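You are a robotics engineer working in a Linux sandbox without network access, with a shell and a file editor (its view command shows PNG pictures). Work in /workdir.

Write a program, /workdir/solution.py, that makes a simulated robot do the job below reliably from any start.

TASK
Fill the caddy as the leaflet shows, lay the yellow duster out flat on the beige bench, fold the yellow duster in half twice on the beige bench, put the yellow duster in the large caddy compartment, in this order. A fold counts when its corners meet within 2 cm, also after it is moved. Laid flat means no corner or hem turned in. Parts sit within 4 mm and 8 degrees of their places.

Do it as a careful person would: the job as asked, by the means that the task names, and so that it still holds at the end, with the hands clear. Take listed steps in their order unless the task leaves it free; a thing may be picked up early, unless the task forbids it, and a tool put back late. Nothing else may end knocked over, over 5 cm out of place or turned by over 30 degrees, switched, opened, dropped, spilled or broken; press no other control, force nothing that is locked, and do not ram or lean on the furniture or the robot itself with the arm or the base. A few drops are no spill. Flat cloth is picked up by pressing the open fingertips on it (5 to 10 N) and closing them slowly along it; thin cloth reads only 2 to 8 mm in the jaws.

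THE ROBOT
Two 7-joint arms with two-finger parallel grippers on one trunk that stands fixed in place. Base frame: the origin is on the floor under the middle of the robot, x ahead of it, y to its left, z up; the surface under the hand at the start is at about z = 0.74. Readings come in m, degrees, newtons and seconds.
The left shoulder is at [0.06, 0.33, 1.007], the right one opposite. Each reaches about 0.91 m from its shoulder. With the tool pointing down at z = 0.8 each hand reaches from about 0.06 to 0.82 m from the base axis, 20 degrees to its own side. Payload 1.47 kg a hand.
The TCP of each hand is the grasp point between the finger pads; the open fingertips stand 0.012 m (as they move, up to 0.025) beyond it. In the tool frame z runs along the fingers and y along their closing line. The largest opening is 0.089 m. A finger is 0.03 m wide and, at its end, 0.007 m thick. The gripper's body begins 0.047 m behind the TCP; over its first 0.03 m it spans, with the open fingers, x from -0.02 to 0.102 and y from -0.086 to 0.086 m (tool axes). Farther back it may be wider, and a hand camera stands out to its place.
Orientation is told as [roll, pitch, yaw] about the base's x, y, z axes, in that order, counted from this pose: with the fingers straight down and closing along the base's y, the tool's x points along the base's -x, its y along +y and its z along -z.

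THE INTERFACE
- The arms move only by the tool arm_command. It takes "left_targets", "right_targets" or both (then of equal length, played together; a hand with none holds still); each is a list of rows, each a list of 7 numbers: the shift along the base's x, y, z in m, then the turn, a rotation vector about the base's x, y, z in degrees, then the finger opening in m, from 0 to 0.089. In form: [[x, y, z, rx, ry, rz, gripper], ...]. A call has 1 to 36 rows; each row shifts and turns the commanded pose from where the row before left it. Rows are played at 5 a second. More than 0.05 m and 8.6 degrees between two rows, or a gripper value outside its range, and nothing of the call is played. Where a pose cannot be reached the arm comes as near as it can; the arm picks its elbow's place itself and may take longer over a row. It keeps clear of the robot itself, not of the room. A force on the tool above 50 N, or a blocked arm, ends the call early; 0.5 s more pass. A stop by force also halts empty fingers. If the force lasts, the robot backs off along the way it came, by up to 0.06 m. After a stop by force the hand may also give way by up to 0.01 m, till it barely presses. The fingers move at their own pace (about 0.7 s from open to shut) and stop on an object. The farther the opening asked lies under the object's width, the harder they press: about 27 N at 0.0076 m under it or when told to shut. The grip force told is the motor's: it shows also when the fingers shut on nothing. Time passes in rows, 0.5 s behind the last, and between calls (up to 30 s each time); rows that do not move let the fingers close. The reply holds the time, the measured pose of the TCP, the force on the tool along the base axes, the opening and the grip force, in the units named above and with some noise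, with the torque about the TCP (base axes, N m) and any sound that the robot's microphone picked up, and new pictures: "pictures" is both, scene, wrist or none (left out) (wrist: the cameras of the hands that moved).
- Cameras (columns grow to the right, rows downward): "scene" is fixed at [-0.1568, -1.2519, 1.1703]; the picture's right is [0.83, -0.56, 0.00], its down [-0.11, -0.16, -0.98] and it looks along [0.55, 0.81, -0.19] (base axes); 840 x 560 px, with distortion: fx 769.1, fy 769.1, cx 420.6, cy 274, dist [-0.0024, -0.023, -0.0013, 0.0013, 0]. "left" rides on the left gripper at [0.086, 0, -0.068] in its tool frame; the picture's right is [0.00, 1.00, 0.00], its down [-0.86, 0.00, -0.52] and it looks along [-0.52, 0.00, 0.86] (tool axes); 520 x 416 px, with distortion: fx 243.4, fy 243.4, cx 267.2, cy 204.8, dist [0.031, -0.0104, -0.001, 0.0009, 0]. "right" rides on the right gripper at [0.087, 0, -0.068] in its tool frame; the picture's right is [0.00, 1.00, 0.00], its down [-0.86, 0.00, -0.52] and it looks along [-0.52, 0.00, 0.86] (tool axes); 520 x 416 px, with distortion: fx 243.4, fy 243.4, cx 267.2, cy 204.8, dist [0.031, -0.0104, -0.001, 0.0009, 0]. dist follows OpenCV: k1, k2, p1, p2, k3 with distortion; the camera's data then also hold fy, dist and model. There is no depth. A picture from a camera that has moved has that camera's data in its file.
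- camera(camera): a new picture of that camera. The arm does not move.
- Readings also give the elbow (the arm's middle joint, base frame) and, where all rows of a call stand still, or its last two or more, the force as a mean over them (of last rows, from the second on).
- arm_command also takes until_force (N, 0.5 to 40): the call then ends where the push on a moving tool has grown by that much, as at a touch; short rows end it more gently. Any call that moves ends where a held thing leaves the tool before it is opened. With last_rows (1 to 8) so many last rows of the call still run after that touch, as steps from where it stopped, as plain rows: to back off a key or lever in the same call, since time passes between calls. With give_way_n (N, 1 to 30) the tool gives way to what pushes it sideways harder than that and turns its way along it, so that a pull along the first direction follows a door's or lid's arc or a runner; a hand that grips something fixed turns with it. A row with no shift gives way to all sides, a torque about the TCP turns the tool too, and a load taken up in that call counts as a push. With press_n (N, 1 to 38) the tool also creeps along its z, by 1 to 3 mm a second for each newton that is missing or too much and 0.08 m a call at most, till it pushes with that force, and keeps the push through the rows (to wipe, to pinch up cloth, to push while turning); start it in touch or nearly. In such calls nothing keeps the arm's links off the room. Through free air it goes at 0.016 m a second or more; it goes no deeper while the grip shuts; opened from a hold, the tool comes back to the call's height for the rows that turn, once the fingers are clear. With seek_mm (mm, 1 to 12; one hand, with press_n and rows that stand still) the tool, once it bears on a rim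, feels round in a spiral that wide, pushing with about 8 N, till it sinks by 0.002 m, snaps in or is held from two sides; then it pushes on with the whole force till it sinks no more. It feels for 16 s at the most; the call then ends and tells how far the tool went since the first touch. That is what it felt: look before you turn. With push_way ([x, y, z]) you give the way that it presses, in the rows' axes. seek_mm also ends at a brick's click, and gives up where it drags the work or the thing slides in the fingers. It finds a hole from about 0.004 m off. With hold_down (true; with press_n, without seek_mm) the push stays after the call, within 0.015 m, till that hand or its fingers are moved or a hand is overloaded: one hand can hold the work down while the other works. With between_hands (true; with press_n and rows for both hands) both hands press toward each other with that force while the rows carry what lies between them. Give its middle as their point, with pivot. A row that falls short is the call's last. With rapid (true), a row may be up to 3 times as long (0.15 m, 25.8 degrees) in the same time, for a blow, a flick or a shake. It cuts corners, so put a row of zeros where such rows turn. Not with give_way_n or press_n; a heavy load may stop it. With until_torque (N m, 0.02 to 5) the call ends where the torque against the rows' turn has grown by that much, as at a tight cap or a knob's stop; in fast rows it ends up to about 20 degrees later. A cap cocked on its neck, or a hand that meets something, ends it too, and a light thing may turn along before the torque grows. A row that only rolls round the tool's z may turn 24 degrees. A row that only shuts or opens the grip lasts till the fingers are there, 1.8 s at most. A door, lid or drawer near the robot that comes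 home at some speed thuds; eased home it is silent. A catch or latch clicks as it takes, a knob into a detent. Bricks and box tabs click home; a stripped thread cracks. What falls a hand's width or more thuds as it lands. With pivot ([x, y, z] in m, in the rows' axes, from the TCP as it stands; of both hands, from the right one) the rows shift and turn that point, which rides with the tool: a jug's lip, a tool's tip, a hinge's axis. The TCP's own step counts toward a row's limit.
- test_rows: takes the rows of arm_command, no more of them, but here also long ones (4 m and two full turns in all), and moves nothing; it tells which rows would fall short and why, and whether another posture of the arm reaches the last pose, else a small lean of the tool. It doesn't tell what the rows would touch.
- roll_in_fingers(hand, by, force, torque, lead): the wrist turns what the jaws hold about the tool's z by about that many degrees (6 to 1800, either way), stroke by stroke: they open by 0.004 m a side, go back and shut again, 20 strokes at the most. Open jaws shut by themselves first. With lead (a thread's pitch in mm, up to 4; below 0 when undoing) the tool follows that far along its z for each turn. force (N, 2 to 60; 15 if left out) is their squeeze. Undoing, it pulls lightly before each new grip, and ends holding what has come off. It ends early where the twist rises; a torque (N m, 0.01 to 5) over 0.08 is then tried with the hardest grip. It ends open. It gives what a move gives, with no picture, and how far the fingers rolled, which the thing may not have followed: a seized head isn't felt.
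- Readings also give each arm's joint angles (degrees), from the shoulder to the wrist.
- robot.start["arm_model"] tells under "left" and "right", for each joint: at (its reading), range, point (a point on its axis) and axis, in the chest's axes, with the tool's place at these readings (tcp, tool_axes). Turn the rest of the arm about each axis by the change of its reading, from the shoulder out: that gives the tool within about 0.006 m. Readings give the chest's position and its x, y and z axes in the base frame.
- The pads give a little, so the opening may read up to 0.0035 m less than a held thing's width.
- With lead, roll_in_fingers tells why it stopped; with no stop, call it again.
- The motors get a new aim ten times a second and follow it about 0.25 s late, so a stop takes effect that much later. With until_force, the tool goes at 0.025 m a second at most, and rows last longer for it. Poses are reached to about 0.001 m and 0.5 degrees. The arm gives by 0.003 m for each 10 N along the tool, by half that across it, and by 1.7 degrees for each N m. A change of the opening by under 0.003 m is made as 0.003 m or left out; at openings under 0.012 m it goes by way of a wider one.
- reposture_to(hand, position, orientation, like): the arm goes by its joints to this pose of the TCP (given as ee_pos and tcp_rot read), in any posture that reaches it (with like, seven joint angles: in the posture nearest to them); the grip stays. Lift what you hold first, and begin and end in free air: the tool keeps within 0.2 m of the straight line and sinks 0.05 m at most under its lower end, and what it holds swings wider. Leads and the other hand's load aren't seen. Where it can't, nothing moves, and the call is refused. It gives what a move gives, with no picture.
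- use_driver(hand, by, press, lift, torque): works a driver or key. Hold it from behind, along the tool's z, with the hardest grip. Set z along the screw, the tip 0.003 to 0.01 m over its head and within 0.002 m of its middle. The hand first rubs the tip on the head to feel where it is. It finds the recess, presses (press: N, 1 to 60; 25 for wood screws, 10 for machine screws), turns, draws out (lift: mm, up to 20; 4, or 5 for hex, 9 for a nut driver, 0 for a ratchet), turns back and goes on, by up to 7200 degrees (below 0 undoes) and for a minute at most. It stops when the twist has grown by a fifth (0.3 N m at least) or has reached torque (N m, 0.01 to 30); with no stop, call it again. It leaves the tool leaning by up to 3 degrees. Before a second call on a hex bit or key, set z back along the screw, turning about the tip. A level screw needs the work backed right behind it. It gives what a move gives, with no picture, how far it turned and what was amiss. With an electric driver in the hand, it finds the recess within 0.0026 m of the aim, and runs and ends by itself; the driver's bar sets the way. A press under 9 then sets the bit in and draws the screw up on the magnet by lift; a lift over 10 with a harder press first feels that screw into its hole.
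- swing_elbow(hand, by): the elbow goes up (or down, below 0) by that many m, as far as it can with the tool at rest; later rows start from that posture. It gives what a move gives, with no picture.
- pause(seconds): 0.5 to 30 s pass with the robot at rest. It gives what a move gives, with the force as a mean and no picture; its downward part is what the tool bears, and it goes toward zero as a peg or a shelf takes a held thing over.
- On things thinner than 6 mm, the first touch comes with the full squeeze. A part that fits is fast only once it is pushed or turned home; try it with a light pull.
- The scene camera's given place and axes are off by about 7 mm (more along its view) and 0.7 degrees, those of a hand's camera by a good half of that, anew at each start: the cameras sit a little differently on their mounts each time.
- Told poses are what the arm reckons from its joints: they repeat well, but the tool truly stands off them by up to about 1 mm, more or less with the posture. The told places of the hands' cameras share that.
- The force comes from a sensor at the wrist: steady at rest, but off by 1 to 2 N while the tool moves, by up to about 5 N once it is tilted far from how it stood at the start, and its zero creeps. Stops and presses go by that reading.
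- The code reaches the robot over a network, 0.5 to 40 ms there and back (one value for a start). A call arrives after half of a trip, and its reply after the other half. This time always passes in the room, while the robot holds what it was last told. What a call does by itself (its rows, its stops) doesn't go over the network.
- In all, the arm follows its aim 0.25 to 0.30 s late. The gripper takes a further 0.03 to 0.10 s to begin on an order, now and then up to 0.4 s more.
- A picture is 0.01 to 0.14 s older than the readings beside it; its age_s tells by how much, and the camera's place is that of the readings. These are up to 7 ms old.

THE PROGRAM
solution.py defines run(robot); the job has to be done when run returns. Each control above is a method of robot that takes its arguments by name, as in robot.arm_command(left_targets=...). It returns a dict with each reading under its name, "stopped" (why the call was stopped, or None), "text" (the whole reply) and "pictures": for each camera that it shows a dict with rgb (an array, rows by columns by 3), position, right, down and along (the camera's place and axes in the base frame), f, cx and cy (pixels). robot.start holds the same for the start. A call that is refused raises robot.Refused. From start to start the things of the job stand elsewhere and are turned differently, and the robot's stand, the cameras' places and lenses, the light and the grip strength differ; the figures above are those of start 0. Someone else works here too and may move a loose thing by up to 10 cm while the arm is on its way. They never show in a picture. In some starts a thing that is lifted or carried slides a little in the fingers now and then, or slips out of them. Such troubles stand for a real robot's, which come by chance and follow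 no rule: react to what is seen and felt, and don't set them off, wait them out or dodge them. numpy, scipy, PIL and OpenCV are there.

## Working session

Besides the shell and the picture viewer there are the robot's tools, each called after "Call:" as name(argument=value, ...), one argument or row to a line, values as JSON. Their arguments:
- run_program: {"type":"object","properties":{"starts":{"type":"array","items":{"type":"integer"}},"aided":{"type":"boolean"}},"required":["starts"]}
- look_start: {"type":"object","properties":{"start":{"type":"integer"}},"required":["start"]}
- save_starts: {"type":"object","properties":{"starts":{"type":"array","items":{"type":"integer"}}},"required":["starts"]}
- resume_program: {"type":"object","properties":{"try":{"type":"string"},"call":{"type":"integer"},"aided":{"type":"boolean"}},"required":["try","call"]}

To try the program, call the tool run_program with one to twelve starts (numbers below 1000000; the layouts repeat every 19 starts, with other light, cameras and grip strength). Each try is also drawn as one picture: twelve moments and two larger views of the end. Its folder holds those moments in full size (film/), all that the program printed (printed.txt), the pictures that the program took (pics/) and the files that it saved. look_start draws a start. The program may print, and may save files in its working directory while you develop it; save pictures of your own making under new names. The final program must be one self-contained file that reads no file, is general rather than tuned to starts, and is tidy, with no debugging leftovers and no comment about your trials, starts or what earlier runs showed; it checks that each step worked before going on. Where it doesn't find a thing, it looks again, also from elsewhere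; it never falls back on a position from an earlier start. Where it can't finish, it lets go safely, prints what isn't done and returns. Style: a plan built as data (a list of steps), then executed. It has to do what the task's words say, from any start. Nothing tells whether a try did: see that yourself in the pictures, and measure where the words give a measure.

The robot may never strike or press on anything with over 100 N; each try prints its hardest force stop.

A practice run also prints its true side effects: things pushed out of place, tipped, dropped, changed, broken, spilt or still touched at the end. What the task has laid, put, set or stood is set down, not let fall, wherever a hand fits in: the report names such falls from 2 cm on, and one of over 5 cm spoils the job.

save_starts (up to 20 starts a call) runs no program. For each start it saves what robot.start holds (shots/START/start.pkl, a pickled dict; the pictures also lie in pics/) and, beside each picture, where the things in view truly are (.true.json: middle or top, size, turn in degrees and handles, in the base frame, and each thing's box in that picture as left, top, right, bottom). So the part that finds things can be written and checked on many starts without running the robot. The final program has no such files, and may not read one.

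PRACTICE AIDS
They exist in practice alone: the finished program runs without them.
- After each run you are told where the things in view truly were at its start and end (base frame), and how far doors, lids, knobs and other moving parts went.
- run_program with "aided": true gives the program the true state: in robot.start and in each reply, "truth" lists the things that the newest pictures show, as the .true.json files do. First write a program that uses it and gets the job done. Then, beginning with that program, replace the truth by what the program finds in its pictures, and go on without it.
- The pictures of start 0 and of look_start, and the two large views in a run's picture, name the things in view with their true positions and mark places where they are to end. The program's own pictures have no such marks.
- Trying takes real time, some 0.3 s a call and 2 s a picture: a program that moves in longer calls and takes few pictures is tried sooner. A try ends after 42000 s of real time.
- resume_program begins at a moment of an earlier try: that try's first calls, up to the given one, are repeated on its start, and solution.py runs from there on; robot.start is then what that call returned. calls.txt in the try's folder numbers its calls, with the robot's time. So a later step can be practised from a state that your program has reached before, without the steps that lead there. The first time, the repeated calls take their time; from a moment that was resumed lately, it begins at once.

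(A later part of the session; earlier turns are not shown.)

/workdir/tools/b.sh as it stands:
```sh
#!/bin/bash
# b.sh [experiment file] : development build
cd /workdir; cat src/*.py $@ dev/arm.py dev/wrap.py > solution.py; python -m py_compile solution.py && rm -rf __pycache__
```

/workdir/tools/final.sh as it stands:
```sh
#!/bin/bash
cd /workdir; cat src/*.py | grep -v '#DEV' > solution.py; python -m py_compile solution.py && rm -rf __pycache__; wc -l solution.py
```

```bash
cd /workdir; cat src/60_caddy.py
```

```text
# ---------------------------------------------------------------- filling the caddy

SLOT_SIDEWAYS = (0.0008, -0.0008, 0.0016, -0.0016, 0.0025, -0.0025)
SLOT_LENGTHWISE = (0.0022, -0.0022, 0.0045, -0.0045, 0.0)
MEETING = Aim(vec(0.42, 0.02, 1.01), tool(-90, -45))


class Packer:
    """Moves the kit's parts with the left hand."""

    def __init__(self, hands, scene):
        self.hands = hands
        self.scene = scene
        self.shunned, self.doubted, self.drags = None, None, 0

    def fit(self, part):
        """Brings the part to its place in the caddy and checks it there."""
        scene, corrections = self.scene, 0
        for _ in range(24):
            missing, lie = self.missing_before(part), scene.fallen.get(part)
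            try:
                if not lie and part not in scene.where:
                    scene.hunt(part)
                elif missing and not (lie and scene.in_caddy(lie.middle)):
                    self.fit(missing[0])
                elif lie:
                    self.rescue(part)
                elif not self.placed(part):
                    self.move(part)
                elif self.sits_right(part, corrections):
                    return
                else:
                    corrections += 1
                    (self.correct if part in LOOSE and corrections % 4 else self.move)(part)
            except Lost as lost:
                print(f"Looking again: {lost}.")
                scene.forget(part)
        raise Trouble(f"the {part.name} is not in its place")

    def review(self):
        """Checks that the loose parts are still in their places, and puts right what is not."""
        self.hands.rise(LEFT)
        self.hands.grip([LEFT], OPEN)
        views = self.views_of(CLEANER)
        for part in [part for part in LOOSE if not (self.measure(part, views) and self.within(part, 0.003, 7))]:
            self.fit(part)

    def within(self, part, distance, angle):
        miss = self.scene.home(part).sees(self.scene.where[part])
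        return norm(miss.centre) < distance and abs(wrap(miss.yaw, 180 if part in DIVIDERS else 360)) < angle

    def placed(self, part):
        return part in self.scene.where and self.within(part, 0.015, 25)

    def missing_before(self, part):
        return [earlier for earlier in KIT[:KIT.index(part)] if not self.placed(earlier)]

    def views_of(self, part):
        """Pictures of a part's place in the caddy from three sides, by which the caddy is found anew."""
        target = at(self.scene.home(part).centre, BENCH + 0.06)
        out = self.hands.arm[LEFT].outward(target)
        views = self.scene.close_ups(target, (60 - out, 180, 300 - out))
        self.scene.find_caddy(views)
        return views

    def measure(self, part, views):
        """Measures how the part stands at about its last known place; tells whether it does."""
        scene = self.scene
        if not scene.follow(part, views, 8):
            return False
        pose = scene.where[part]
        if part.shape.round:
            yaw, strength = label_yaw(part.shape, scene.uncovered(views, pose.centre, part), pose)
            log('label',round(strength,2))  #DEV
            pose.yaw = yaw if strength > 0.2 else pose.yaw
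        log('SITS',part.name,scene.home(part).sees(pose),'true',terr(part,tpose('caddy').then(part.home)))  #DEV
        return True

    def sits_right(self, part, corrections):
        if not self.measure(part, self.views_of(part)):
            raise Lost(f"the {part.name} does not stand where it was put")
        ease = 1.5 if part in DIVIDERS else min(1 + 0.25 * corrections, 1.5)
        return self.within(part, 0.0022 * ease, 4.5 * ease)

    def choose(self, part):
        scene = self.scene
        return choose_grip(self.hands, part, scene.where[part], part.turned_to(scene.home(part)), scene.obstacles(part))

    def move(self, part):
        """Takes a standing part and puts it in its place. One that cannot be taken so is treated as fallen."""
        hands, scene = self.hands, self.scene
        views = scene.read_label(part) if part.shape.round else []
        choice = self.choose(part)
        if choice is None:
            pose = scene.where.pop(part)
            scene.fallen[part] = Lie(pose.world(part.shape.middle), pose.axes, part.shape.middle)
            return
        grip, goal, lift = choice
        log('PLAN',part.name,scene.where[part],goal,lift,grip.point,yaw_and_lean(grip.axes))  #DEV
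        self.take(part, grip, lift, views)
        tin(hands,part,grip,'lifted')  #DEV
        hands.travel(LEFT, *grip.on(goal, lift))
        self.put(part, grip, scene.caddy.sees(goal), lift)

    def take(self, part, grip, lift, views):
        """Takes a standing part, after looks on the way down; where they were wrong before, it goes by the search."""
        hands, scene = self.hands, self.scene
        planned = scene.where[part]
        found_again = self.doubted and norm(self.doubted.centre - planned.centre) < 0.003
        hands.come_down_to(LEFT, *grip.on(planned, 0.12))
        for up in (0.12, 0.05):
            hands.go(LEFT, Aim(*grip.on(scene.where[part], up)), Aim())
            view = hands.look(LEFT)
            if not scene.follow(part, [view]) or norm(scene.where[part].centre - planned.centre) > 0.008:
                self.doubted = scene.where[part] = planned
                if not found_again:
                    raise Lost(f"the {part.name} is not where it was")
        if views:
            scene.follow(part, [view, *views])
        pose = scene.where[part]
        hands.grip([LEFT], grip.jaws.approach, 4)
        if part in DIVIDERS and room_for(grip, pose, scene.caddy.world(CADDY.body)) < 0.003:
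            self.lower(grip, pose, [(0.023, 0.002)], 3.0)
            for opening in (0.024, 0.034, grip.jaws.approach):
                hands.grip([LEFT], opening)
        self.close_on(part, grip, pose)
        self.lift_off(part, grip, pose, lift)

    def close_on(self, part, grip, pose):
        if self.lower(grip, pose, [(0.0, 0.004)], 3.0) > 0.004:
            raise Lost(f"the fingers do not get down round the {part.name}")
        self.hands.grip([LEFT], grip.jaws.shut, 4)
        tin(self.hands,part,grip,'gripped')  #DEV

    def lift_off(self, part, grip, pose, lift):
        """Lifts the part, unless it is so heavy that it must be taking something else along."""
        hands, start = self.hands, self.hands.aim[LEFT].place
        self.scene.forget(part)
        unloaded = min(hands.force(LEFT)[2], 0.0)
        hands.shift(LEFT, UP * 0.03, step=0.01)
        log('LOAD',part.name,round(unloaded-hands.force(LEFT)[2],1),hands.force(LEFT)[2])  #DEV
        if unloaded - hands.force(LEFT)[2] > (5.0 if part.shape.round else 2.0):
            hands.go(LEFT, Aim(start), step=0.005)
            hands.grip([LEFT], grip.jaws.approach)
            raise Lost(f"the {part.name} is stuck")
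        hands.go(LEFT, Aim(*grip.on(pose, lift)))
        self.check_hold(part, grip)

    def check_hold(self, part, grip, hand=LEFT):
        if self.hands.holds(hand) and self.hands.width(hand) > grip.jaws.width + 0.008:
            self.hands.let_go(hand)
        if not self.hands.holds(hand):
            log('LOST',part.name,self.hands.place(hand),self.hands.width(hand),self.hands.squeeze(hand))  #DEV
            raise Lost(f"the {part.name} is not in the hand")

    def lower(self, grip, pose, stages, force):
        """Lowers the tool through the stages (height, step a row) until it touches; tells its height over the pose."""
        place, axes = grip.on(pose)
        heights = [self.hands.aim[LEFT].place[2] - place[2]]
        self.hands.go(LEFT, Aim(place + UP * heights[0], axes))
        for height, step in stages:
            heights += list(np.linspace(heights[-1], height, max(math.ceil((heights[-1] - height) / step), 0) + 1)[1:])
        self.hands.go(LEFT, *[Aim(place + UP * height) for height in heights], until_force=force)
        return self.hands.place(LEFT)[2] - place[2]

    def slot_in(self, part, grip, inside):
        """Feels for the slot: first lengthwise past the caddy's rim, then sideways between the ribs."""
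        hands, goal = self.hands, self.scene.caddy.then(inside)
        ribs = 0.043 if part is LONG else 0.021
        if part is not LONG:
            off_wall = self.scene.caddy.then(replace(inside, y=inside.y + 0.002))
            self.lower(grip, off_wall, [(0.04, 0.003), (0.034, 0.005)], 2.0)
        sideways, lengthwise, offset = list(SLOT_SIDEWAYS), list(SLOT_LENGTHWISE), Pose(0, 0, 0)
        while True:
            height = self.lower(grip, goal.then(offset), [(ribs + 0.007, 0.002), (ribs - 0.004, 0.0008)], 2.0)
            if not hands.reading["stopped"]:
                height = self.lower(grip, goal.then(offset), [(0.01, 0.003), (-0.005, 0.0015)], 4.0)
            log('DOWN',part.name,offset,round(height,4),hands.reading['left_torque'])  #DEV
            self.check_hold(part, grip)
            if height < 0.012:
                return True
            hands.shift(LEFT, UP * max(ribs + 0.004 - height, 0.007 if height > 0.041 else 0.004))
            if height > max(ribs + 0.0025, 0.041) and lengthwise:
                offset.y = lengthwise.pop(0)
            elif sideways:
                offset.x = sideways.pop(0)
            else:
                return False

    def sight_caddy(self, part, grip, inside, lift):
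        """Finds the caddy anew from above the part's place, with the part in the hand."""
        hands = self.hands
        hands.go(LEFT, Aim(*grip.on(self.scene.caddy.then(inside), lift)), Aim())
        held = grip.holding(part.shape.body, hands.place(LEFT), hands.axes(LEFT))
        return self.scene.find_caddy([hands.look(LEFT).without([held])])

    def sink(self, part, grip, inside):
        """Lowers the part into its place; tells whether it got down there."""
        goal = self.scene.caddy.then(inside)
        self.hands.go(LEFT, Aim(*grip.on(goal, 0.09)), Aim(*grip.on(goal, 0.068)))
        self.check_hold(part, grip)
        if part in DIVIDERS:
            return self.slot_in(part, grip, inside)
        return self.lower(grip, goal, [(0.016, 0.005), (-0.005, 0.0015)], 2.0) < 0.035

    def put(self, part, grip, inside, lift):
        self.check_hold(part, grip)
        seen = any(self.sight_caddy(part, grip, inside, height) for height in (min(lift, 0.1), 0.15))
        if seen and self.sink(part, grip, inside):
            self.release(part, grip, self.scene.caddy.then(inside))
        else:
            tin(self.hands,part,grip,'blocked')  #DEV
            self.lift_off(part, grip, self.scene.caddy.then(inside), 0.12)
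            self.set_aside(part, grip)

    def release(self, part, grip, goal):
        hands = self.hands
        tin(hands,part,grip,'down')  #DEV
        self.check_hold(part, grip)
        hands.grip([LEFT], grip.jaws.width + (0.005 if part is PAD else 0.01))
        hands.shift(LEFT, UP * 0.04, step=0.02)
        hands.go(LEFT, Aim(*grip.on(goal, 0.12), OPEN))
        self.scene.where[part] = goal

    def correct(self, part):
        """Shifts a loose part that stands nearly right, without lifting it out."""
        choice = self.choose(part)
        if choice is None:
            return
        (grip, goal, _), start = choice, self.scene.where[part]
        self.hands.come_down_to(LEFT, *grip.on(start, 0.06))
        self.hands.grip([LEFT], grip.jaws.approach, 4)
        self.close_on(part, grip, start)
        self.hands.go(LEFT, Aim(*grip.on(start, 0.005)), Aim(*grip.on(goal, 0.005)), step=0.003, spin=4.0)
        self.lower(grip, goal, [(-0.005, 0.001)], 2.0)
        self.release(part, grip, goal)

    def rescue(self, part):
        """Brings a fallen part a move nearer to standing on a free spot."""
        lie, plans = self.scene.fallen[part], Rescue(self.hands, self.scene, part, self.shunned)
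        move, self.shunned = plans.first_move(lie), None
        if move is None:
            return self.make_room(part, lie, plans)
        grip, goal, lift = move
        self.shunned = grip.jaws
        log('RESCUE',part.name,grip.jaws,grip.point,yaw_and_lean(grip.on(lie)[1]),goal and (goal.middle,yaw_and_lean(grip.on(goal)[1])),lift)  #DEV
        if not self.reach_for(grip, lie, 0.007 * (grip.jaws is EDGES)):
            raise Lost(f"the fingers do not get down round the {part.name}")
        if self.hands.reading["stopped"]:
            growth = tip_length(grip.jaws.width) - tip_length(grip.jaws.approach)
            self.hands.shift(LEFT, (0.001 - growth) * self.hands.axes(LEFT)[:, 2])
        self.hands.grip([LEFT], grip.jaws.shut, 4)
        tin(self.hands,part,grip,'gripped')  #DEV
        stance, upright = stance_of(part.shape, lie, 25)
        if stance == 0 and part in DIVIDERS:
            lie = replace(lie.shifted(UP * 0.002), axes=upright)
            self.hands.go(LEFT, Aim(*grip.on(lie)), step=0.003, spin=3.0)
        self.lift_off(part, grip, lie, lift or 0.09)
        self.shunned = None
        tin(self.hands,part,grip,'lifted')  #DEV
        if goal is None:
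            return self.put_from_edges(part, grip)
        self.hands.travel(LEFT, *grip.on(goal, lift))
        self.set_down(part, grip, goal)

    def make_room(self, part, lie, plans):
        """Draws a part to where it has more room, or takes out a divider that hems it in."""
        scene, drag = self.scene, plans.freeing_drag(lie)
        hemmed_in = part in DIVIDERS and scene.in_caddy(lie.middle) and scene.caddy.local(lie.middle)[1] < LONG.home.y
        for neighbour in filter(self.placed, DIVIDERS[::-1]) if hemmed_in and not drag else ():
            choice = self.choose(neighbour)
            if choice:
                log('CLEAR',neighbour.name)  #DEV
                self.take(neighbour, choice[0], choice[2], [])
                return self.set_aside(neighbour, choice[0])
        drag, self.drags = drag or plans.roomiest_drag(lie), self.drags + 1
        if drag is None or self.drags > 8:
            raise Trouble(f"the {part.name} lies where it cannot be taken")
        self.drag(part, lie, *drag)

    def reach_for(self, grip, lie, beyond):
        """Goes to the grip along the tool's axis, and so much beyond, or to a touch; tells whether it got near."""
        hands, (place, axes) = self.hands, grip.on(lie)
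        hands.rise(LEFT)
        hands.grip([LEFT], grip.jaws.approach, 4)
        hands.come_down_to(LEFT, place - 0.05 * axes[:, 2], axes)
        ways = np.concatenate([np.arange(-0.046, -0.015, 0.004), np.linspace(-0.015, beyond, 20)])
        hands.go(LEFT, *[Aim(place + way * axes[:, 2]) for way in ways], until_force=2.5)
        short = (place - hands.place(LEFT)) @ axes[:, 2]
        log('REACH',round(short,4),hands.reading['stopped'])  #DEV
        if short > 0.009:
            hands.go(LEFT, Aim(place - 0.05 * axes[:, 2]), step=0.01)
        return short <= 0.009

    def drag(self, part, lie, touch, shift):
        """Draws a part along with the shut fingertips. Where a divider sticks, its edges are not to be tried."""
        hands = self.hands
        log('DRAG',part.name,shift,yaw_and_lean(touch.on(lie)[1]))  #DEV
        if self.reach_for(touch, lie, 0.022):
            hands.shift(LEFT, shift, step=0.004, press_n=2.0, push_way=[0, 0, -1])
            hands.shift(LEFT, UP * 0.04, step=0.01)
        hands.rise(LEFT)
        hands.grip([LEFT], OPEN)
        self.scene.study(part, lie.middle + shift)
        if part in self.scene.fallen and norm(self.scene.fallen[part].middle - lie.middle) < 0.004:
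            self.shunned = EDGES

    def put_from_edges(self, part, edges):
        """Brings a divider that is held by its edges to its place, or sets it aside if its turn has not come."""
        home = self.scene.home(part)
        choice = choose_grip(self.hands, part, home, [home], self.scene.obstacles(part),
                             lambda grip: overhangs(part.shape, grip)[1] > 0.057)
        if choice is None:
            raise Trouble(f"the place of the {part.name} cannot be reached")
        faces, _, lift = choice
        self.hand_over(part, edges, faces)
        if self.missing_before(part):
            return self.set_aside(part, faces)
        self.hands.come_down_to(LEFT, *faces.on(home, lift))
        self.put(part, faces, part.home, lift)

    def hand_over(self, part, edges, faces):
        """The right hand takes a divider by its end and turns it cut corners down, and the left changes its grip."""
        hands, shape, (toward, _, deeper) = self.hands, part.shape, MEETING.axes.T
        near_end, far_end = (MEETING.place + way * shape.body[:, 1].max() * toward for way in (1, -1))
        hold, flat = far_end - (tip_length(FACES.width) - 0.018) * toward, turn(toward * -90) @ tool(90, -45)
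        hands.come_down_to(LEFT, *edges.on(Lie(MEETING.place, MEETING.axes @ np.round(edges.axes).T, shape.middle)))
        self.check_hold(part, edges)
        try:
            hands.grip([RIGHT], 0.04)
            hands.come_down_to(RIGHT, hold - 0.06 * toward, flat)
            hands.go(RIGHT, Aim(hold), step=0.004, until_force=3.0)
            hands.grip([RIGHT], 0.0, 4)
            self.check_hold(part, faces, RIGHT)
            hands.grip([LEFT], EDGES.approach + 0.006)
            hands.shift(LEFT, -0.05 * hands.axes(LEFT)[:, 2], step=0.015)
            hands.go(LEFT, Aim(near_end - 0.05 * toward - 0.07 * deeper, MEETING.axes), Aim())
            beyond, side = read_end(hands.look(LEFT), near_end, MEETING.axes)
            upright = MEETING.axes @ tool(yaw_and_lean(faces.axes)[0]).T
            place, axes = faces.on(Lie(MEETING.place + beyond * toward, upright, shape.middle))
            hands.move({RIGHT: [Aim(hold, turn(toward * 90 * side) @ flat)],
                        LEFT: [Aim(place - 0.05 * axes[:, 2], axes, 0.03)]})
            hands.go(LEFT, Aim(place), step=0.004, until_force=3.0)
            hands.grip([LEFT], 0.0, 4)
            if hands.holds(LEFT):
                hands.grip([RIGHT], 0.03)
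            hands.shift(RIGHT, -0.07 * toward, step=0.015)
        finally:
            hands.let_go(RIGHT)
            hands.park(RIGHT)
        self.check_hold(part, faces)
        tin(hands,part,faces,'handed')  #DEV

    def set_aside(self, part, grip):
        """Stands the part in the hand on a free spot, to be taken anew from there."""
        goal = Rescue(self.hands, self.scene, part).stand_for(grip)
        log('ASIDE',part.name,goal.middle,yaw_and_lean(grip.on(goal)[1]))  #DEV
        self.hands.come_down_to(LEFT, *grip.on(goal, 0.09))
        self.set_down(part, grip, goal)

    def set_down(self, part, grip, goal):
        """Sets the part down on a free spot. A divider first settles on its edge between the loosened fingers."""
        hands = self.hands
        self.check_hold(part, grip)
        self.lower(grip, goal, [(0.03, 0.005), (-0.015, 0.0015)], 2.0)
        tin(hands,part,grip,'down')  #DEV
        self.check_hold(part, grip)
        for opening in (0.007, 0.0, 0.007) if part in DIVIDERS else ():
            hands.grip([LEFT], opening)
        hands.grip([LEFT], grip.jaws.approach, 4)
        hands.shift(LEFT, -0.05 * hands.axes(LEFT)[:, 2], step=0.01)
        hands.rise(LEFT)
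        hands.grip([LEFT], OPEN)
        self.scene.study(part, goal.middle)
```

```bash
cd /workdir; tools/b.sh; df -h /workdir | tail -1; du -sh runs
```

```text
/dev/vda        252G   14G   68G  18% /
13G	runs
```

Call:
run_program(
  starts=[508,510,511,512,513,514,515,516,517,518,519,520],
  aided=true,
)

```text
start 508: the program ran to its end; ended at 1253 s after 788 calls; force stops 0; side effects: none; picture: runs/089_start508/film.png
truly, at the start (base frame, m): caddy middle [0.52, 0.46, 0.765], turned -90.0 degrees; long divider middle [0.344, 0.46, 0.765], turned -90.0 degrees; short divider middle [0.379, 0.526, 0.765], turned -90.0 degrees; short divider middle [0.379, 0.394, 0.765], turned -90.0 degrees; glass spray bottle middle [0.273, 0.223, 0.816], turned -165.0 degrees; cream cleaner bottle middle [0.338, 0.665, 0.811], turned -159.0 degrees; pink sponge middle [0.282, 0.423, 0.77], turned 104.0 degrees; yellow duster middle [0.482, 0.011, 0.755], its own corners [[0.55, 0.06, 0.743], [0.588, -0.023, 0.741], [0.362, -0.095, 0.744], [0.442, 0.159, 0.741]], 44% lying open; beige bench top [0.53, -0.23, 0.74], turned -90.0 degrees; large caddy compartment top [0.52, 0.514, 0.743], turned -90.0 degrees; leaflet middle [0.734, 0.46, 0.873], turned -90.0 degrees
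truly, at the end (base frame, m): caddy middle [0.52, 0.461, 0.765], turned -91.0 degrees; long divider middle [0.52, 0.416, 0.766], turned 179.0 degrees; short divider middle [0.485, 0.361, 0.766], turned -90.0 degrees; short divider middle [0.554, 0.36, 0.766], turned -91.0 degrees; glass spray bottle middle [0.587, 0.36, 0.82], turned -89.0 degrees; cream cleaner bottle middle [0.519, 0.363, 0.815], turned -95.0 degrees; pink sponge middle [0.453, 0.363, 0.774], turned -90.0 degrees; yellow duster middle [0.525, 0.517, 0.748], its own corners [[0.456, 0.589, 0.75], [0.458, 0.591, 0.749], [0.457, 0.591, 0.746], [0.455, 0.586, 0.745]], 26% lying open; beige bench top [0.53, -0.23, 0.74], turned -90.0 degrees; large caddy compartment top [0.521, 0.515, 0.743], turned -91.0 degrees; leaflet middle [0.734, 0.46, 0.873], turned -90.0 degrees
Looking again: the far short divider is not in the hand.
The job is done.

start 510: the program ran to its end; ended at 867 s after 557 calls; force stops 0; side effects: none; picture: runs/089_start510/film.png
truly, at the start (base frame, m): caddy middle [0.52, 0.51, 0.765], turned -90.0 degrees; long divider middle [0.344, 0.51, 0.765], turned -90.0 degrees; short divider middle [0.379, 0.576, 0.765], turned -90.0 degrees; short divider middle [0.379, 0.444, 0.765], turned -90.0 degrees; glass spray bottle middle [0.271, 0.252, 0.816], turned 86.0 degrees; cream cleaner bottle middle [0.278, 0.668, 0.811], turned -139.0 degrees; pink sponge middle [0.374, 0.703, 0.77], turned 97.0 degrees; yellow duster middle [0.469, 0.072, 0.756], its own corners [[0.544, 0.152, 0.741], [0.591, 0.053, 0.741], [0.354, 0.055, 0.743], [0.439, 0.182, 0.741]], 38% lying open; beige bench top [0.53, -0.18, 0.74], turned -90.0 degrees; large caddy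 compartment top [0.52, 0.564, 0.743], turned -90.0 degrees
truly, at the end (base frame, m): caddy middle [0.518, 0.512, 0.765], turned -91.0 degrees; long divider middle [0.518, 0.466, 0.766], turned 179.0 degrees; short divider middle [0.483, 0.411, 0.766], turned -90.0 degrees; short divider middle [0.551, 0.411, 0.766], turned -91.0 degrees; glass spray bottle middle [0.586, 0.413, 0.82], turned -92.0 degrees; cream cleaner bottle middle [0.518, 0.413, 0.815], turned -92.0 degrees; pink sponge middle [0.449, 0.412, 0.774], turned -91.0 degrees; yellow duster middle [0.523, 0.57, 0.748], its own corners [[0.447, 0.64, 0.745], [0.453, 0.633, 0.751], [0.452, 0.642, 0.749], [0.45, 0.634, 0.747]], 27% lying open; beige bench top [0.53, -0.18, 0.74], turned -90.0 degrees; large caddy compartment top [0.519, 0.566, 0.743], turned -91.0 degrees; folded blue t-shirt middle [0.38, -0.86, 0.771], turned -89.0 degrees; folded blue t-shirt middle [0.39, -0.855, 0.75], turned -91.0 degrees; leaflet middle [0.734, 0.51, 0.873], turned -90.0 degrees
The job is done.

start 511: the program ran to its end; ended at 1080 s after 691 calls; force stops 0; side effects: none; picture: runs/089_start511/film.png
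truly, at the start (base frame, m): caddy middle [0.513, 0.381, 0.765], turned -91.0 degrees; long divider middle [0.344, 0.36, 0.765], turned -90.0 degrees; short divider middle [0.379, 0.426, 0.765], turned -90.0 degrees; short divider middle [0.379, 0.294, 0.765], turned -90.0 degrees; glass spray bottle middle [0.29, 0.2, 0.816], turned 93.0 degrees; cream cleaner bottle middle [0.282, 0.455, 0.811], turned 11.0 degrees; pink sponge middle [0.294, 0.306, 0.77], turned -90.0 degrees; yellow duster middle [0.421, -0.046, 0.754], its own corners [[0.487, 0.004, 0.741], [0.531, -0.067, 0.748], [0.316, -0.07, 0.741], [0.348, 0.083, 0.741]], 41% lying open; beige bench top [0.53, -0.33, 0.74], turned -90.0 degrees; large caddy compartment top [0.514, 0.435, 0.743], turned -91.0 degrees
truly, at the end (base frame, m): caddy middle [0.516, 0.381, 0.765], turned -92.0 degrees; long divider middle [0.514, 0.335, 0.766], turned 178.0 degrees; short divider middle [0.479, 0.282, 0.766], turned 89.0 degrees; short divider middle [0.547, 0.28, 0.766], turned -92.0 degrees; glass spray bottle middle [0.581, 0.279, 0.82], turned -93.0 degrees; cream cleaner bottle middle [0.512, 0.283, 0.815], turned -92.0 degrees; pink sponge middle [0.445, 0.282, 0.774], turned -91.0 degrees; yellow duster middle [0.518, 0.44, 0.748], its own corners [[0.451, 0.512, 0.75], [0.452, 0.512, 0.748], [0.448, 0.515, 0.747], [0.448, 0.509, 0.745]], 27% lying open; beige bench top [0.53, -0.33, 0.74], turned -90.0 degrees; large caddy compartment top [0.517, 0.435, 0.743], turned -92.0 degrees; leaflet middle [0.736, 0.365, 0.873], turned -90.0 degrees
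Looking again: the cream cleaner is not in the hand.
The job is done.

start 512: the program ran to its end; ended at 760 s after 474 calls; force stops 0; side effects: none; picture: runs/089_start512/film.png
truly, at the start (base frame, m): caddy middle [0.66, 0.4, 0.765], turned -88.0 degrees; long divider middle [0.494, 0.36, 0.765], turned -90.0 degrees; short divider middle [0.529, 0.426, 0.765], turned -90.0 degrees; short divider middle [0.529, 0.294, 0.765], turned -90.0 degrees; glass spray bottle middle [0.42, 0.34, 0.816], turned -147.0 degrees; cream cleaner bottle middle [0.502, 0.582, 0.811], turned 12.0 degrees; pink sponge middle [0.426, 0.461, 0.77], turned 109.0 degrees; yellow duster middle [0.647, -0.095, 0.753], its own corners [[0.719, -0.029, 0.741], [0.767, -0.117, 0.741], [0.55, -0.074, 0.741], [0.622, 0.025, 0.743]], 37% lying open; beige bench top [0.68, -0.33, 0.74], turned -90.0 degrees; large caddy compartment top [0.658, 0.453, 0.743], turned -88.0 degrees
truly, at the end (base frame, m): caddy middle [0.661, 0.399, 0.765], turned -88.0 degrees; long divider middle [0.663, 0.353, 0.766], turned -177.0 degrees; short divider middle [0.632, 0.297, 0.766], turned 92.0 degrees; short divider middle [0.7, 0.3, 0.766], turned -88.0 degrees; glass spray bottle middle [0.732, 0.301, 0.82], turned -88.0 degrees; cream cleaner bottle middle [0.666, 0.298, 0.815], turned -88.0 degrees; pink sponge middle [0.598, 0.298, 0.774], turned -87.0 degrees; yellow duster middle [0.663, 0.46, 0.748], its own corners [[0.582, 0.519, 0.745], [0.582, 0.523, 0.746], [0.585, 0.525, 0.747], [0.587, 0.518, 0.753]], 27% lying open; beige bench top [0.68, -0.33, 0.74], turned -90.0 degrees; large caddy compartment top [0.659, 0.453, 0.743], turned -88.0 degrees
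The job is done.

start 513: the program ran to its end; ended at 755 s after 464 calls; force stops 0; side effects: none; picture: runs/089_start513/film.png
truly, at the start (base frame, m): caddy middle [0.663, 0.255, 0.765], turned -90.0 degrees; long divider middle [0.494, 0.26, 0.765], turned -90.0 degrees; short divider middle [0.529, 0.326, 0.765], turned -90.0 degrees; short divider middle [0.529, 0.194, 0.765], turned -90.0 degrees; glass spray bottle middle [0.418, 0.305, 0.816], turned 104.0 degrees; cream cleaner bottle middle [0.545, 0.462, 0.811], turned -123.0 degrees; pink sponge middle [0.414, 0.114, 0.77], turned 27.0 degrees; yellow duster middle [0.604, -0.171, 0.756], its own corners [[0.657, -0.091, 0.742], [0.719, -0.166, 0.741], [0.494, -0.203, 0.741], [0.604, -0.07, 0.745]], 33% lying open; beige bench top [0.68, -0.43, 0.74], turned -90.0 degrees; large caddy compartment top [0.663, 0.309, 0.743], turned -90.0 degrees
truly, at the end (base frame, m): caddy middle [0.665, 0.257, 0.765], turned -90.0 degrees; long divider middle [0.666, 0.211, 0.766], turned 0.0 degrees; short divider middle [0.632, 0.156, 0.766], turned -89.0 degrees; short divider middle [0.7, 0.156, 0.766], turned -90.0 degrees; glass spray bottle middle [0.733, 0.158, 0.82], turned -91.0 degrees; cream cleaner bottle middle [0.667, 0.156, 0.815], turned -93.0 degrees; pink sponge middle [0.599, 0.158, 0.774], turned -89.0 degrees; yellow duster middle [0.66, 0.314, 0.748], its own corners [[0.585, 0.38, 0.747], [0.584, 0.38, 0.745], [0.589, 0.383, 0.754], [0.589, 0.388, 0.746]], 27% lying open; beige bench top [0.68, -0.43, 0.74], turned -90.0 degrees; large caddy compartment top [0.665, 0.311, 0.743], turned -90.0 degrees
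The job is done.

start 514: the program ran to its end; ended at 705 s after 448 calls; force stops 0; side effects: none; picture: runs/089_start514/film.png
truly, at the start (base frame, m): caddy middle [0.52, 0.41, 0.765], turned -90.0 degrees; long divider middle [0.344, 0.41, 0.765], turned -90.0 degrees; short divider middle [0.379, 0.476, 0.765], turned -90.0 degrees; short divider middle [0.379, 0.344, 0.765], turned -90.0 degrees; glass spray bottle middle [0.267, 0.348, 0.816], turned -33.0 degrees; cream cleaner bottle middle [0.356, 0.6, 0.811], turned -24.0 degrees; pink sponge middle [0.293, 0.475, 0.77], turned -78.0 degrees; yellow duster middle [0.482, -0.068, 0.754], its own corners [[0.515, 0.018, 0.741], [0.594, -0.031, 0.745], [0.425, -0.221, 0.741], [0.361, 0.003, 0.741]], 40% lying open; beige bench top [0.53, -0.28, 0.74], turned -90.0 degrees; large caddy compartment top [0.52, 0.464, 0.743], turned -90.0 degrees; leaflet middle [0.734, 0.41, 0.873], turned -90.0 degrees
truly, at the end (base frame, m): caddy middle [0.521, 0.411, 0.765], turned -90.0 degrees; long divider middle [0.521, 0.365, 0.766], turned 180.0 degrees; short divider middle [0.488, 0.31, 0.766], turned -90.0 degrees; short divider middle [0.555, 0.31, 0.766], turned 90.0 degrees; glass spray bottle middle [0.59, 0.311, 0.82], turned -91.0 degrees; cream cleaner bottle middle [0.521, 0.31, 0.815], turned -92.0 degrees; pink sponge middle [0.454, 0.31, 0.774], turned -90.0 degrees; yellow duster middle [0.523, 0.47, 0.748], its own corners [[0.444, 0.535, 0.745], [0.451, 0.527, 0.75], [0.449, 0.535, 0.748], [0.445, 0.533, 0.747]], 27% lying open; beige bench top [0.53, -0.28, 0.74], turned -90.0 degrees; large caddy compartment top [0.521, 0.465, 0.743], turned -90.0 degrees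; leaflet middle [0.734, 0.41, 0.873], turned -90.0 degrees
The job is done.

start 515: the program ran to its end; ended at 1009 s after 627 calls; force stops 0; side effects: none; picture: runs/089_start515/film.png
truly, at the start (base frame, m): caddy middle [0.67, 0.46, 0.765], turned -90.0 degrees; long divider middle [0.494, 0.46, 0.765], turned -90.0 degrees; short divider middle [0.529, 0.526, 0.765], turned -90.0 degrees; short divider middle [0.529, 0.394, 0.765], turned -90.0 degrees; glass spray bottle middle [0.426, 0.304, 0.816], turned 151.0 degrees; cream cleaner bottle middle [0.435, 0.617, 0.811], turned 155.0 degrees; pink sponge middle [0.424, 0.471, 0.77], turned -117.0 degrees; yellow duster middle [0.633, 0.038, 0.753], its own corners [[0.687, 0.105, 0.741], [0.752, 0.04, 0.741], [0.507, 0.006, 0.741], [0.592, 0.151, 0.741]], 39% lying open; beige bench top [0.68, -0.23, 0.74], turned -90.0 degrees; large caddy compartment top [0.67, 0.514, 0.743], turned -90.0 degrees
truly, at the end (base frame, m): caddy middle [0.67, 0.461, 0.765], turned -90.0 degrees; long divider middle [0.67, 0.415, 0.766], turned -180.0 degrees; short divider middle [0.636, 0.36, 0.766], turned -90.0 degrees; short divider middle [0.704, 0.36, 0.766], turned -90.0 degrees; glass spray bottle middle [0.738, 0.36, 0.82], turned -90.0 degrees; cream cleaner bottle middle [0.67, 0.362, 0.815], turned -90.0 degrees; pink sponge middle [0.602, 0.36, 0.774], turned -90.0 degrees; yellow duster middle [0.668, 0.521, 0.748], its own corners [[0.591, 0.59, 0.747], [0.593, 0.585, 0.754], [0.592, 0.585, 0.745], [0.593, 0.586, 0.746]], 27% lying open; beige bench top [0.68, -0.23, 0.74], turned -90.0 degrees; large caddy compartment top [0.669, 0.515, 0.743], turned -90.0 degrees
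Looking again: the cream cleaner is not in the hand.
The job is done.

start 516: the program ran to its end; ended at 730 s after 482 calls; force stops 0; side effects: none; picture: runs/089_start516/film.png
truly, at the start (base frame, m): caddy middle [0.561, 0.49, 0.765], turned -89.0 degrees; long divider middle [0.394, 0.46, 0.765], turned -90.0 degrees; short divider middle [0.429, 0.526, 0.765], turned -90.0 degrees; short divider middle [0.429, 0.394, 0.765], turned -90.0 degrees; glass spray bottle middle [0.333, 0.311, 0.816], turned -95.0 degrees; cream cleaner bottle middle [0.339, 0.668, 0.811], turned 144.0 degrees; pink sponge middle [0.331, 0.466, 0.77], turned -115.0 degrees; yellow duster middle [0.487, 0.067, 0.755], its own corners [[0.545, 0.135, 0.741], [0.602, 0.048, 0.741], [0.378, 0.067, 0.741], [0.434, 0.191, 0.741]], 37% lying open; beige bench top [0.58, -0.23, 0.74], turned -90.0 degrees; large caddy compartment top [0.56, 0.544, 0.743], turned -89.0 degrees
truly, at the end (base frame, m): caddy middle [0.561, 0.49, 0.765], turned -89.0 degrees; long divider middle [0.562, 0.445, 0.766], turned -179.0 degrees; short divider middle [0.528, 0.389, 0.766], turned -89.0 degrees; short divider middle [0.597, 0.391, 0.766], turned -89.0 degrees; glass spray bottle middle [0.63, 0.393, 0.82], turned -91.0 degrees; cream cleaner bottle middle [0.563, 0.39, 0.815], turned -89.0 degrees; pink sponge middle [0.495, 0.388, 0.774], turned -88.0 degrees; yellow duster middle [0.551, 0.548, 0.748], its own corners [[0.481, 0.617, 0.75], [0.481, 0.619, 0.748], [0.476, 0.618, 0.747], [0.476, 0.613, 0.745]], 28% lying open; beige bench top [0.58, -0.23, 0.74], turned -90.0 degrees; large caddy compartment top [0.56, 0.544, 0.743], turned -89.0 degrees
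The job is done.

start 517: the program ran to its end; ended at 1552 s after 914 calls; force stops 0; side effects: none; picture: runs/089_start517/film.png
truly, at the start (base frame, m): caddy middle [0.615, 0.353, 0.765], turned -89.0 degrees; long divider middle [0.444, 0.36, 0.765], turned -90.0 degrees; short divider middle [0.479, 0.426, 0.765], turned -90.0 degrees; short divider middle [0.479, 0.294, 0.765], turned -90.0 degrees; glass spray bottle middle [0.37, 0.515, 0.816], turned 87.0 degrees; cream cleaner bottle middle [0.391, 0.382, 0.811], turned -74.0 degrees; pink sponge middle [0.375, 0.137, 0.77], turned 70.0 degrees; yellow duster middle [0.549, -0.035, 0.756], its own corners [[0.595, 0.041, 0.746], [0.668, -0.038, 0.741], [0.437, -0.073, 0.742], [0.49, 0.057, 0.741]], 34% lying open; beige bench top [0.63, -0.33, 0.74], turned -90.0 degrees; large caddy compartment top [0.614, 0.407, 0.743], turned -89.0 degrees
truly, at the end (base frame, m): caddy middle [0.616, 0.353, 0.765], turned -89.0 degrees; long divider middle [0.616, 0.307, 0.766], turned 1.0 degrees; short divider middle [0.583, 0.252, 0.766], turned 91.0 degrees; short divider middle [0.651, 0.253, 0.766], turned -89.0 degrees; glass spray bottle middle [0.685, 0.254, 0.82], turned -89.0 degrees; cream cleaner bottle middle [0.618, 0.254, 0.815], turned -90.0 degrees; pink sponge middle [0.55, 0.25, 0.774], turned -89.0 degrees; yellow duster middle [0.621, 0.414, 0.752], its own corners [[0.55, 0.483, 0.748], [0.549, 0.474, 0.755], [0.54, 0.474, 0.745], [0.55, 0.479, 0.746]], 26% lying open; beige bench top [0.63, -0.33, 0.74], turned -90.0 degrees; large caddy compartment top [0.615, 0.407, 0.743], turned -89.0 degrees
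Looking again: the cream cleaner is not in the hand.
Looking again: the cream cleaner does not stand where it was put.
Could not put the duster in the large compartment: the duster's corners do not meet.
The job is done.

start 518: the program ran to its end; ended at 899 s after 541 calls; force stops 0; side effects: none; picture: runs/089_start518/film.png
truly, at the start (base frame, m): caddy middle [0.708, 0.44, 0.765], turned -89.0 degrees; long divider middle [0.544, 0.41, 0.765], turned -90.0 degrees; short divider middle [0.579, 0.476, 0.765], turned -90.0 degrees; short divider middle [0.579, 0.344, 0.765], turned -90.0 degrees; glass spray bottle middle [0.477, 0.217, 0.816], turned 55.0 degrees; cream cleaner bottle middle [0.463, 0.535, 0.811], turned -171.0 degrees; pink sponge middle [0.485, 0.324, 0.77], turned -73.0 degrees; yellow duster middle [0.657, -0.018, 0.756], its own corners [[0.739, 0.042, 0.741], [0.768, -0.059, 0.741], [0.52, -0.044, 0.741], [0.643, 0.101, 0.741]], 40% lying open; beige bench top [0.73, -0.28, 0.74], turned -90.0 degrees; large caddy compartment top [0.708, 0.494, 0.743], turned -89.0 degrees
truly, at the end (base frame, m): caddy middle [0.708, 0.44, 0.765], turned -90.0 degrees; long divider middle [0.709, 0.395, 0.766], turned -180.0 degrees; short divider middle [0.675, 0.339, 0.766], turned -90.0 degrees; short divider middle [0.743, 0.34, 0.766], turned -90.0 degrees; glass spray bottle middle [0.777, 0.341, 0.82], turned -90.0 degrees; cream cleaner bottle middle [0.71, 0.342, 0.815], turned -89.0 degrees; pink sponge middle [0.642, 0.341, 0.774], turned -90.0 degrees; yellow duster middle [0.71, 0.499, 0.748], its own corners [[0.636, 0.564, 0.747], [0.641, 0.57, 0.748], [0.639, 0.566, 0.751], [0.634, 0.568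, 0.745]], 28% lying open; beige bench top [0.73, -0.28, 0.74], turned -90.0 degrees; large caddy compartment top [0.708, 0.494, 0.743], turned -90.0 degrees
The job is done.

start 519: the program ran to its end; ended at 807 s after 521 calls; force stops 0; side effects: none; picture: runs/089_start519/film.png
truly, at the start (base frame, m): caddy middle [0.516, 0.277, 0.765], turned -91.0 degrees; long divider middle [0.344, 0.31, 0.765], turned -90.0 degrees; short divider middle [0.379, 0.376, 0.765], turned -90.0 degrees; short divider middle [0.379, 0.244, 0.765], turned -90.0 degrees; glass spray bottle middle [0.266, 0.065, 0.816], turned 151.0 degrees; cream cleaner bottle middle [0.266, 0.286, 0.811], turned 172.0 degrees; pink sponge middle [0.302, 0.515, 0.77], turned 37.0 degrees; yellow duster middle [0.484, -0.109, 0.755], its own corners [[0.541, -0.049, 0.743], [0.599, -0.139, 0.741], [0.389, -0.112, 0.741], [0.429, 0.029, 0.741]], 41% lying open; beige bench top [0.53, -0.38, 0.74], turned -90.0 degrees; large caddy compartment top [0.516, 0.331, 0.743], turned -91.0 degrees; leaflet middle [0.734, 0.31, 0.873], turned -90.0 degrees
truly, at the end (base frame, m): caddy middle [0.515, 0.277, 0.765], turned -91.0 degrees; long divider middle [0.515, 0.231, 0.766], turned 180.0 degrees; short divider middle [0.48, 0.176, 0.766], turned 89.0 degrees; short divider middle [0.548, 0.175, 0.766], turned -91.0 degrees; glass spray bottle middle [0.581, 0.176, 0.82], turned -92.0 degrees; cream cleaner bottle middle [0.513, 0.175, 0.815], turned -90.0 degrees; pink sponge middle [0.447, 0.178, 0.774], turned -91.0 degrees; yellow duster middle [0.514, 0.336, 0.748], its own corners [[0.433, 0.4, 0.745], [0.44, 0.392, 0.75], [0.437, 0.401, 0.747], [0.435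, 0.396, 0.747]], 27% lying open; beige bench top [0.53, -0.38, 0.74], turned -90.0 degrees; large caddy compartment top [0.516, 0.331, 0.743], turned -91.0 degrees; leaflet middle [0.734, 0.31, 0.873], turned -90.0 degrees
Looking again: the sponge is not in the hand.
The job is done.

start 520: the program ran to its end; ended at 908 s after 595 calls; force stops 0; side effects: none; picture: runs/089_start520/film.png
truly, at the start (base frame, m): caddy middle [0.65, 0.412, 0.765], turned -89.0 degrees; long divider middle [0.494, 0.36, 0.765], turned -90.0 degrees; short divider middle [0.529, 0.426, 0.765], turned -90.0 degrees; short divider middle [0.529, 0.294, 0.765], turned -90.0 degrees; glass spray bottle middle [0.388, 0.131, 0.816], turned 117.0 degrees; cream cleaner bottle middle [0.429, 0.312, 0.811], turned -50.0 degrees; pink sponge middle [0.425, 0.469, 0.77], turned -73.0 degrees; yellow duster middle [0.572, -0.124, 0.754], its own corners [[0.629, -0.033, 0.742], [0.684, -0.114, 0.741], [0.456, -0.186, 0.741], [0.489, -0.023, 0.741]], 42% lying open; beige bench top [0.68, -0.33, 0.74], turned -90.0 degrees; large caddy compartment top [0.649, 0.466, 0.743], turned -89.0 degrees
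truly, at the end (base frame, m): caddy middle [0.656, 0.412, 0.765], turned -89.0 degrees; long divider middle [0.657, 0.366, 0.766], turned 1.0 degrees; short divider middle [0.624, 0.31, 0.766], turned 92.0 degrees; short divider middle [0.692, 0.312, 0.766], turned -89.0 degrees; glass spray bottle middle [0.726, 0.314, 0.82], turned -89.0 degrees; cream cleaner bottle middle [0.658, 0.311, 0.815], turned -88.0 degrees; pink sponge middle [0.591, 0.312, 0.774], turned -89.0 degrees; yellow duster middle [0.65, 0.47, 0.748], its own corners [[0.569, 0.534, 0.745], [0.574, 0.526, 0.75], [0.571, 0.533, 0.747], [0.571, 0.528, 0.747]], 27% lying open; beige bench top [0.68, -0.33, 0.74], turned -90.0 degrees; large caddy compartment top [0.655, 0.466, 0.743], turned -89.0 degrees
Looking again: the long divider is not in the hand.
The job is done.
```

```bash
cd /workdir; tools/final.sh; python tools/sum.py 089
```

```text
2450 solution.py
508 fit 2.7mm 4.0° SLIP {the far short divider is not in the hand.} @884 .. 0/0/0/5 H7 w2.8 Q10 w4.3 S7 (s3 152 r73) {done} 1253
510 fit 3.1mm 1.0° @494 .. 0/0/0/0 H8 w2.6 Q11 w4.3 S11 (s4 154 r61) {done} 867
511 fit 2.3mm 1.0° SLIP {the cream cleaner is not in the hand.} @703 .. 0/0/0/3 H8 w2.8 Q7 w4.5 S7 (s4 153 r123) {done} 1080
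512 fit 2.1mm 1.0° @331 ... 0/4/0/1 H5 w2.8 Q10 w4.6 S10 (s3 152 r58) {done} 760
513 fit 2.2mm 3.0° @381 .. 0/11/3/2 H8 w2.7 Q10 w4.8 S11 (s3 153 r0) {done} 755
514 fit 1.2mm 2.0° @326 . 0/4/0/11 0/0/0/0 H7 w2.8 Q13 w4.5 S12 (s5 153 r291) {done} 705
515 fit 1.3mm 1.0° SLIP {the cream cleaner is not in the hand.} @581 .. 0/0/1/1 0/0/0/0 H6 w2.9 Q11 w4.7 S9 (s3 153 r13) {done} 1009
516 fit 2.2mm 2.0° @373 .. 0/1/0/3 H8 w2.7 Q8 w4.5 S8 (s4 155 r147) {done} 730
517 fit 1.5mm 1.0° SLIP SLIP {the cream cleaner is not in the hand.} {the cream cleaner does not stand where it was put.} @562 .... 0/2/0/0 H3 w2.7 Q11 w4.4 S19 (s5 154 r26) {!put D in the large compartment: D's corners do not meet.} @1022 . F .... 4/4/1/0 H5 w2.7 Q12 w4.4 S14 (s6 158 r5) {done} 1552
518 fit 3.0mm 1.0° @392 ..... 4/1/0/0 H6 w2.7 Q6 w4.4 S8 (s4 156 r13) {done} 899
519 fit 1.9mm 1.0° SLIP {the sponge is not in the hand.} @430 . 0/2/1/3 0/0/0/0 H6 w2.9 Q11 w4.9 S12 (s6 153 r11) {done} 807
520 fit 1.8mm 1.0° SLIP {the long divider is not in the hand.} @542 . 10/3/21/2 0/0/5/0 H8 w2.9 Q13 w4.8 S11 (s4 152 r107) {done} 908
```

```bash
cd /workdir; tools/s.sh 089_start517 'SITS|PRINT|left the tool|STOWED|PEEK|TAKE|QUARTER|CADDY|SIDE' 230 2>&1 | head -5; cat tools/s.sh; grep -nE 'SITS|PRINT|left the tool|STOWED|PEEK|TAKE|QUARTER|CADDY |SIDE' runs/089_start517/log.txt | cut -c1-260 | head -60
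```

```text
== 089_start517_*
grep: /workdir/runs/089_start517_*/log.txt: No such file or directory
#!/bin/bash
# s.sh RUN pattern : filtered logs
for f in /workdir/runs/$1_*/log.txt; do echo "== $(basename $(dirname $f))"; grep -E "$2" $f | sed 's/j\[[^]]*\]//' | cut -c1-${3:-170}; done
77:SITS long divider (-0.4,0.4,-0.06) true (0.0,0.8,0.00)
128:SITS far short divider (0.3,0.7,0.11) true (0.2,0.4,0.00)
179:SITS near short divider (0.2,0.6,179.93) true (-0.8,-0.4,-180.00)
225:SITS sponge (-0.2,-1.3,-0.20) true (0.0,-1.5,0.00)
262:  #192 251s/205 lift_off<take<fit l:[0.3909 0.382 0.909 ] [  0.   0.2 -179.2] F[ 0.1 -0.3 -1.8] T[ 0.07 0.01 -0.01] w0.0085 j[-9, -22, 0, 149, 0, 53, -8] stopped in row 3 (left hand): the held thing left the tool; the commanded pose is now the measured one
264:  #193 252s/206 lift_off<take<fit l:[0.3904 0.3819 0.9688] [  0.   0.3 -179.2] F[-0.1 0. -0.5] T[ 0.01 0.01 -0.01] w0.0 j[-9, -27, 0, 142, 0, 64, -8] stopped in row 2 (left hand): the held thing left the tool; the commanded pose is now the measured one
266:PRINT Looking again: the cream cleaner is not in the hand.
372:PRINT Looking again: the cream cleaner does not stand where it was put.
479:SITS cream cleaner (1.3,0.8,-0.86) true (0.3,1.3,-1.00)
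532:SITS glass spray (-5.3,-0.4,2.09) true (-6.6,-0.8,2.00)
558:SITS glass spray (0.2,0.4,0.09) true (-0.5,0.1,0.00)
572:SITS sponge (-0.1,-1.8,-0.26) true (0.0,-1.5,0.00)
575:SITS cream cleaner (1.4,0.7,-0.86) true (0.3,1.3,-1.00)
578:SITS glass spray (0.5,0.6,0.14) true (-0.5,0.1,0.00)
743:PEEK halved open 0.53 top 0.748 gaps [302, 2, 302, 3, 302, 302] [[1, 151, 0], [0, -151, 0], [1, -151, 2], [-1, 151, 2]]
745:SIDE (511.5,-211.5,90.20) 0.3058 -0.1814
771:SIDE (307.7,-1.9,0.61) 0.3061 0.0224
773:PEEK edge open 0.51 top 0.748 gaps [304, 2, 303, 3, 304, 303] [[152, 0, 0], [-152, -1, -1], [-152, -2, 1], [151, 2, 2]]
779:TAKE 0.0027 22.5
799:QUARTER (164.2,-12.3,-1.81) 0.3058
801:PEEK quartered open 0.27 top 0.759 gaps [11, 8, 8, 3, 9, 9] [[-2, -2, 0], [-1, 3, 10], [5, 0, 6], [-2, 0, 2]]
803:SIDE (547.0,79.2,-89.91) 0.1542 -0.2169
829:SIDE (305.2,-17.1,-1.51) 0.1547 0.0249
831:PEEK edge open 0.27 top 0.763 gaps [11, 7, 8, 3, 10, 8] [[3, -2, 0], [-3, -1, 9], [0, 5, 6], [1, -2, 2]]
837:TAKE 0.0044 21.9
843:CADDY (616.1,353.4,0.82) (616.0,353.0,1.00) 0.0044
860:PEEK stowed open 0.24 top 0.778 gaps [17, 4, 13, 6, 19, 11] [[-4, -8, 4], [2, 4, 14], [4, 7, 13], [-1, -3, 6]]
861:STOWED 0.234 0.0047 [154. 148. 154. 123.] ruf 26 [[-69.0, -47.0], [83.0, -67.0], [84.0, 82.0], [-69.0, 76.0]] open 0.24 top 0.778 gaps [17, 4, 13, 6, 19, 11] at [0.544 0.476] z [4, 14, 13, 6]
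862:PRINT Could not put the duster in the large compartment: the duster's corners do not meet.
1061:PEEK halved open 0.51 top 0.758 gaps [5, 305, 4, 301, 305, 301] [[-1, -152, 5], [-2, -152, 0], [1, 154, 0], [1, 150, 2]]
1063:SIDE (513.9,-212.4,90.73) 0.3082 -0.1838
1089:SIDE (307.7,-1.8,0.42) 0.308 0.0224
1091:PEEK edge open 0.51 top 0.758 gaps [5, 306, 4, 302, 306, 302] [[-152, 2, 5], [-152, 3, 0], [154, -2, 0], [150, -2, 2]]
1097:TAKE 0.0027 21.9
1117:QUARTER (161.9,-18.8,2.72) 0.3082
1119:PEEK quartered open 0.26 top 0.775 gaps [12, 12, 4, 7, 6, 9] [[5, 2, 2], [-6, 4, 5], [3, -3, 0], [-1, -2, 1]]
1121:SIDE (545.0,76.5,-89.62) 0.1516 -0.2149
1147:SIDE (307.2,-20.4,-0.08) 0.1512 0.0229
1149:PEEK edge open 0.27 top 0.776 gaps [13, 14, 5, 7, 5, 9] [[-1, 5, 2], [-4, -7, 4], [4, 4, 0], [2, -1, 1]]
1155:TAKE 0.0044 21.7
1161:CADDY (616.1,353.6,0.84) (616.0,353.0,1.00) 0.0044
1178:PEEK stowed open 0.26 top 0.772 gaps [11, 13, 11, 4, 14, 10] [[3, 5, 7], [2, -4, 14], [-7, -4, 4], [3, 1, 5]]
1179:STOWED 0.251 0.0063 [150. 149. 158. 142.] ruf 5 [[-62.0, -63.0], [88.0, -67.0], [88.0, 82.0], [-70.0, 78.0]] open 0.26 top 0.772 gaps [11, 13, 11, 4, 14, 10] at [0.547 0.478] z [7, 14, 4, 5]
1193:SITS sponge (-0.1,-1.9,-0.28) true (0.0,-1.5,0.00)
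1196:SITS cream cleaner (1.4,0.7,-0.84) true (0.3,1.3,-1.00)
1199:SITS glass spray (0.5,0.6,0.16) true (-0.5,0.1,0.00)
1202:PRINT The job is done.
```

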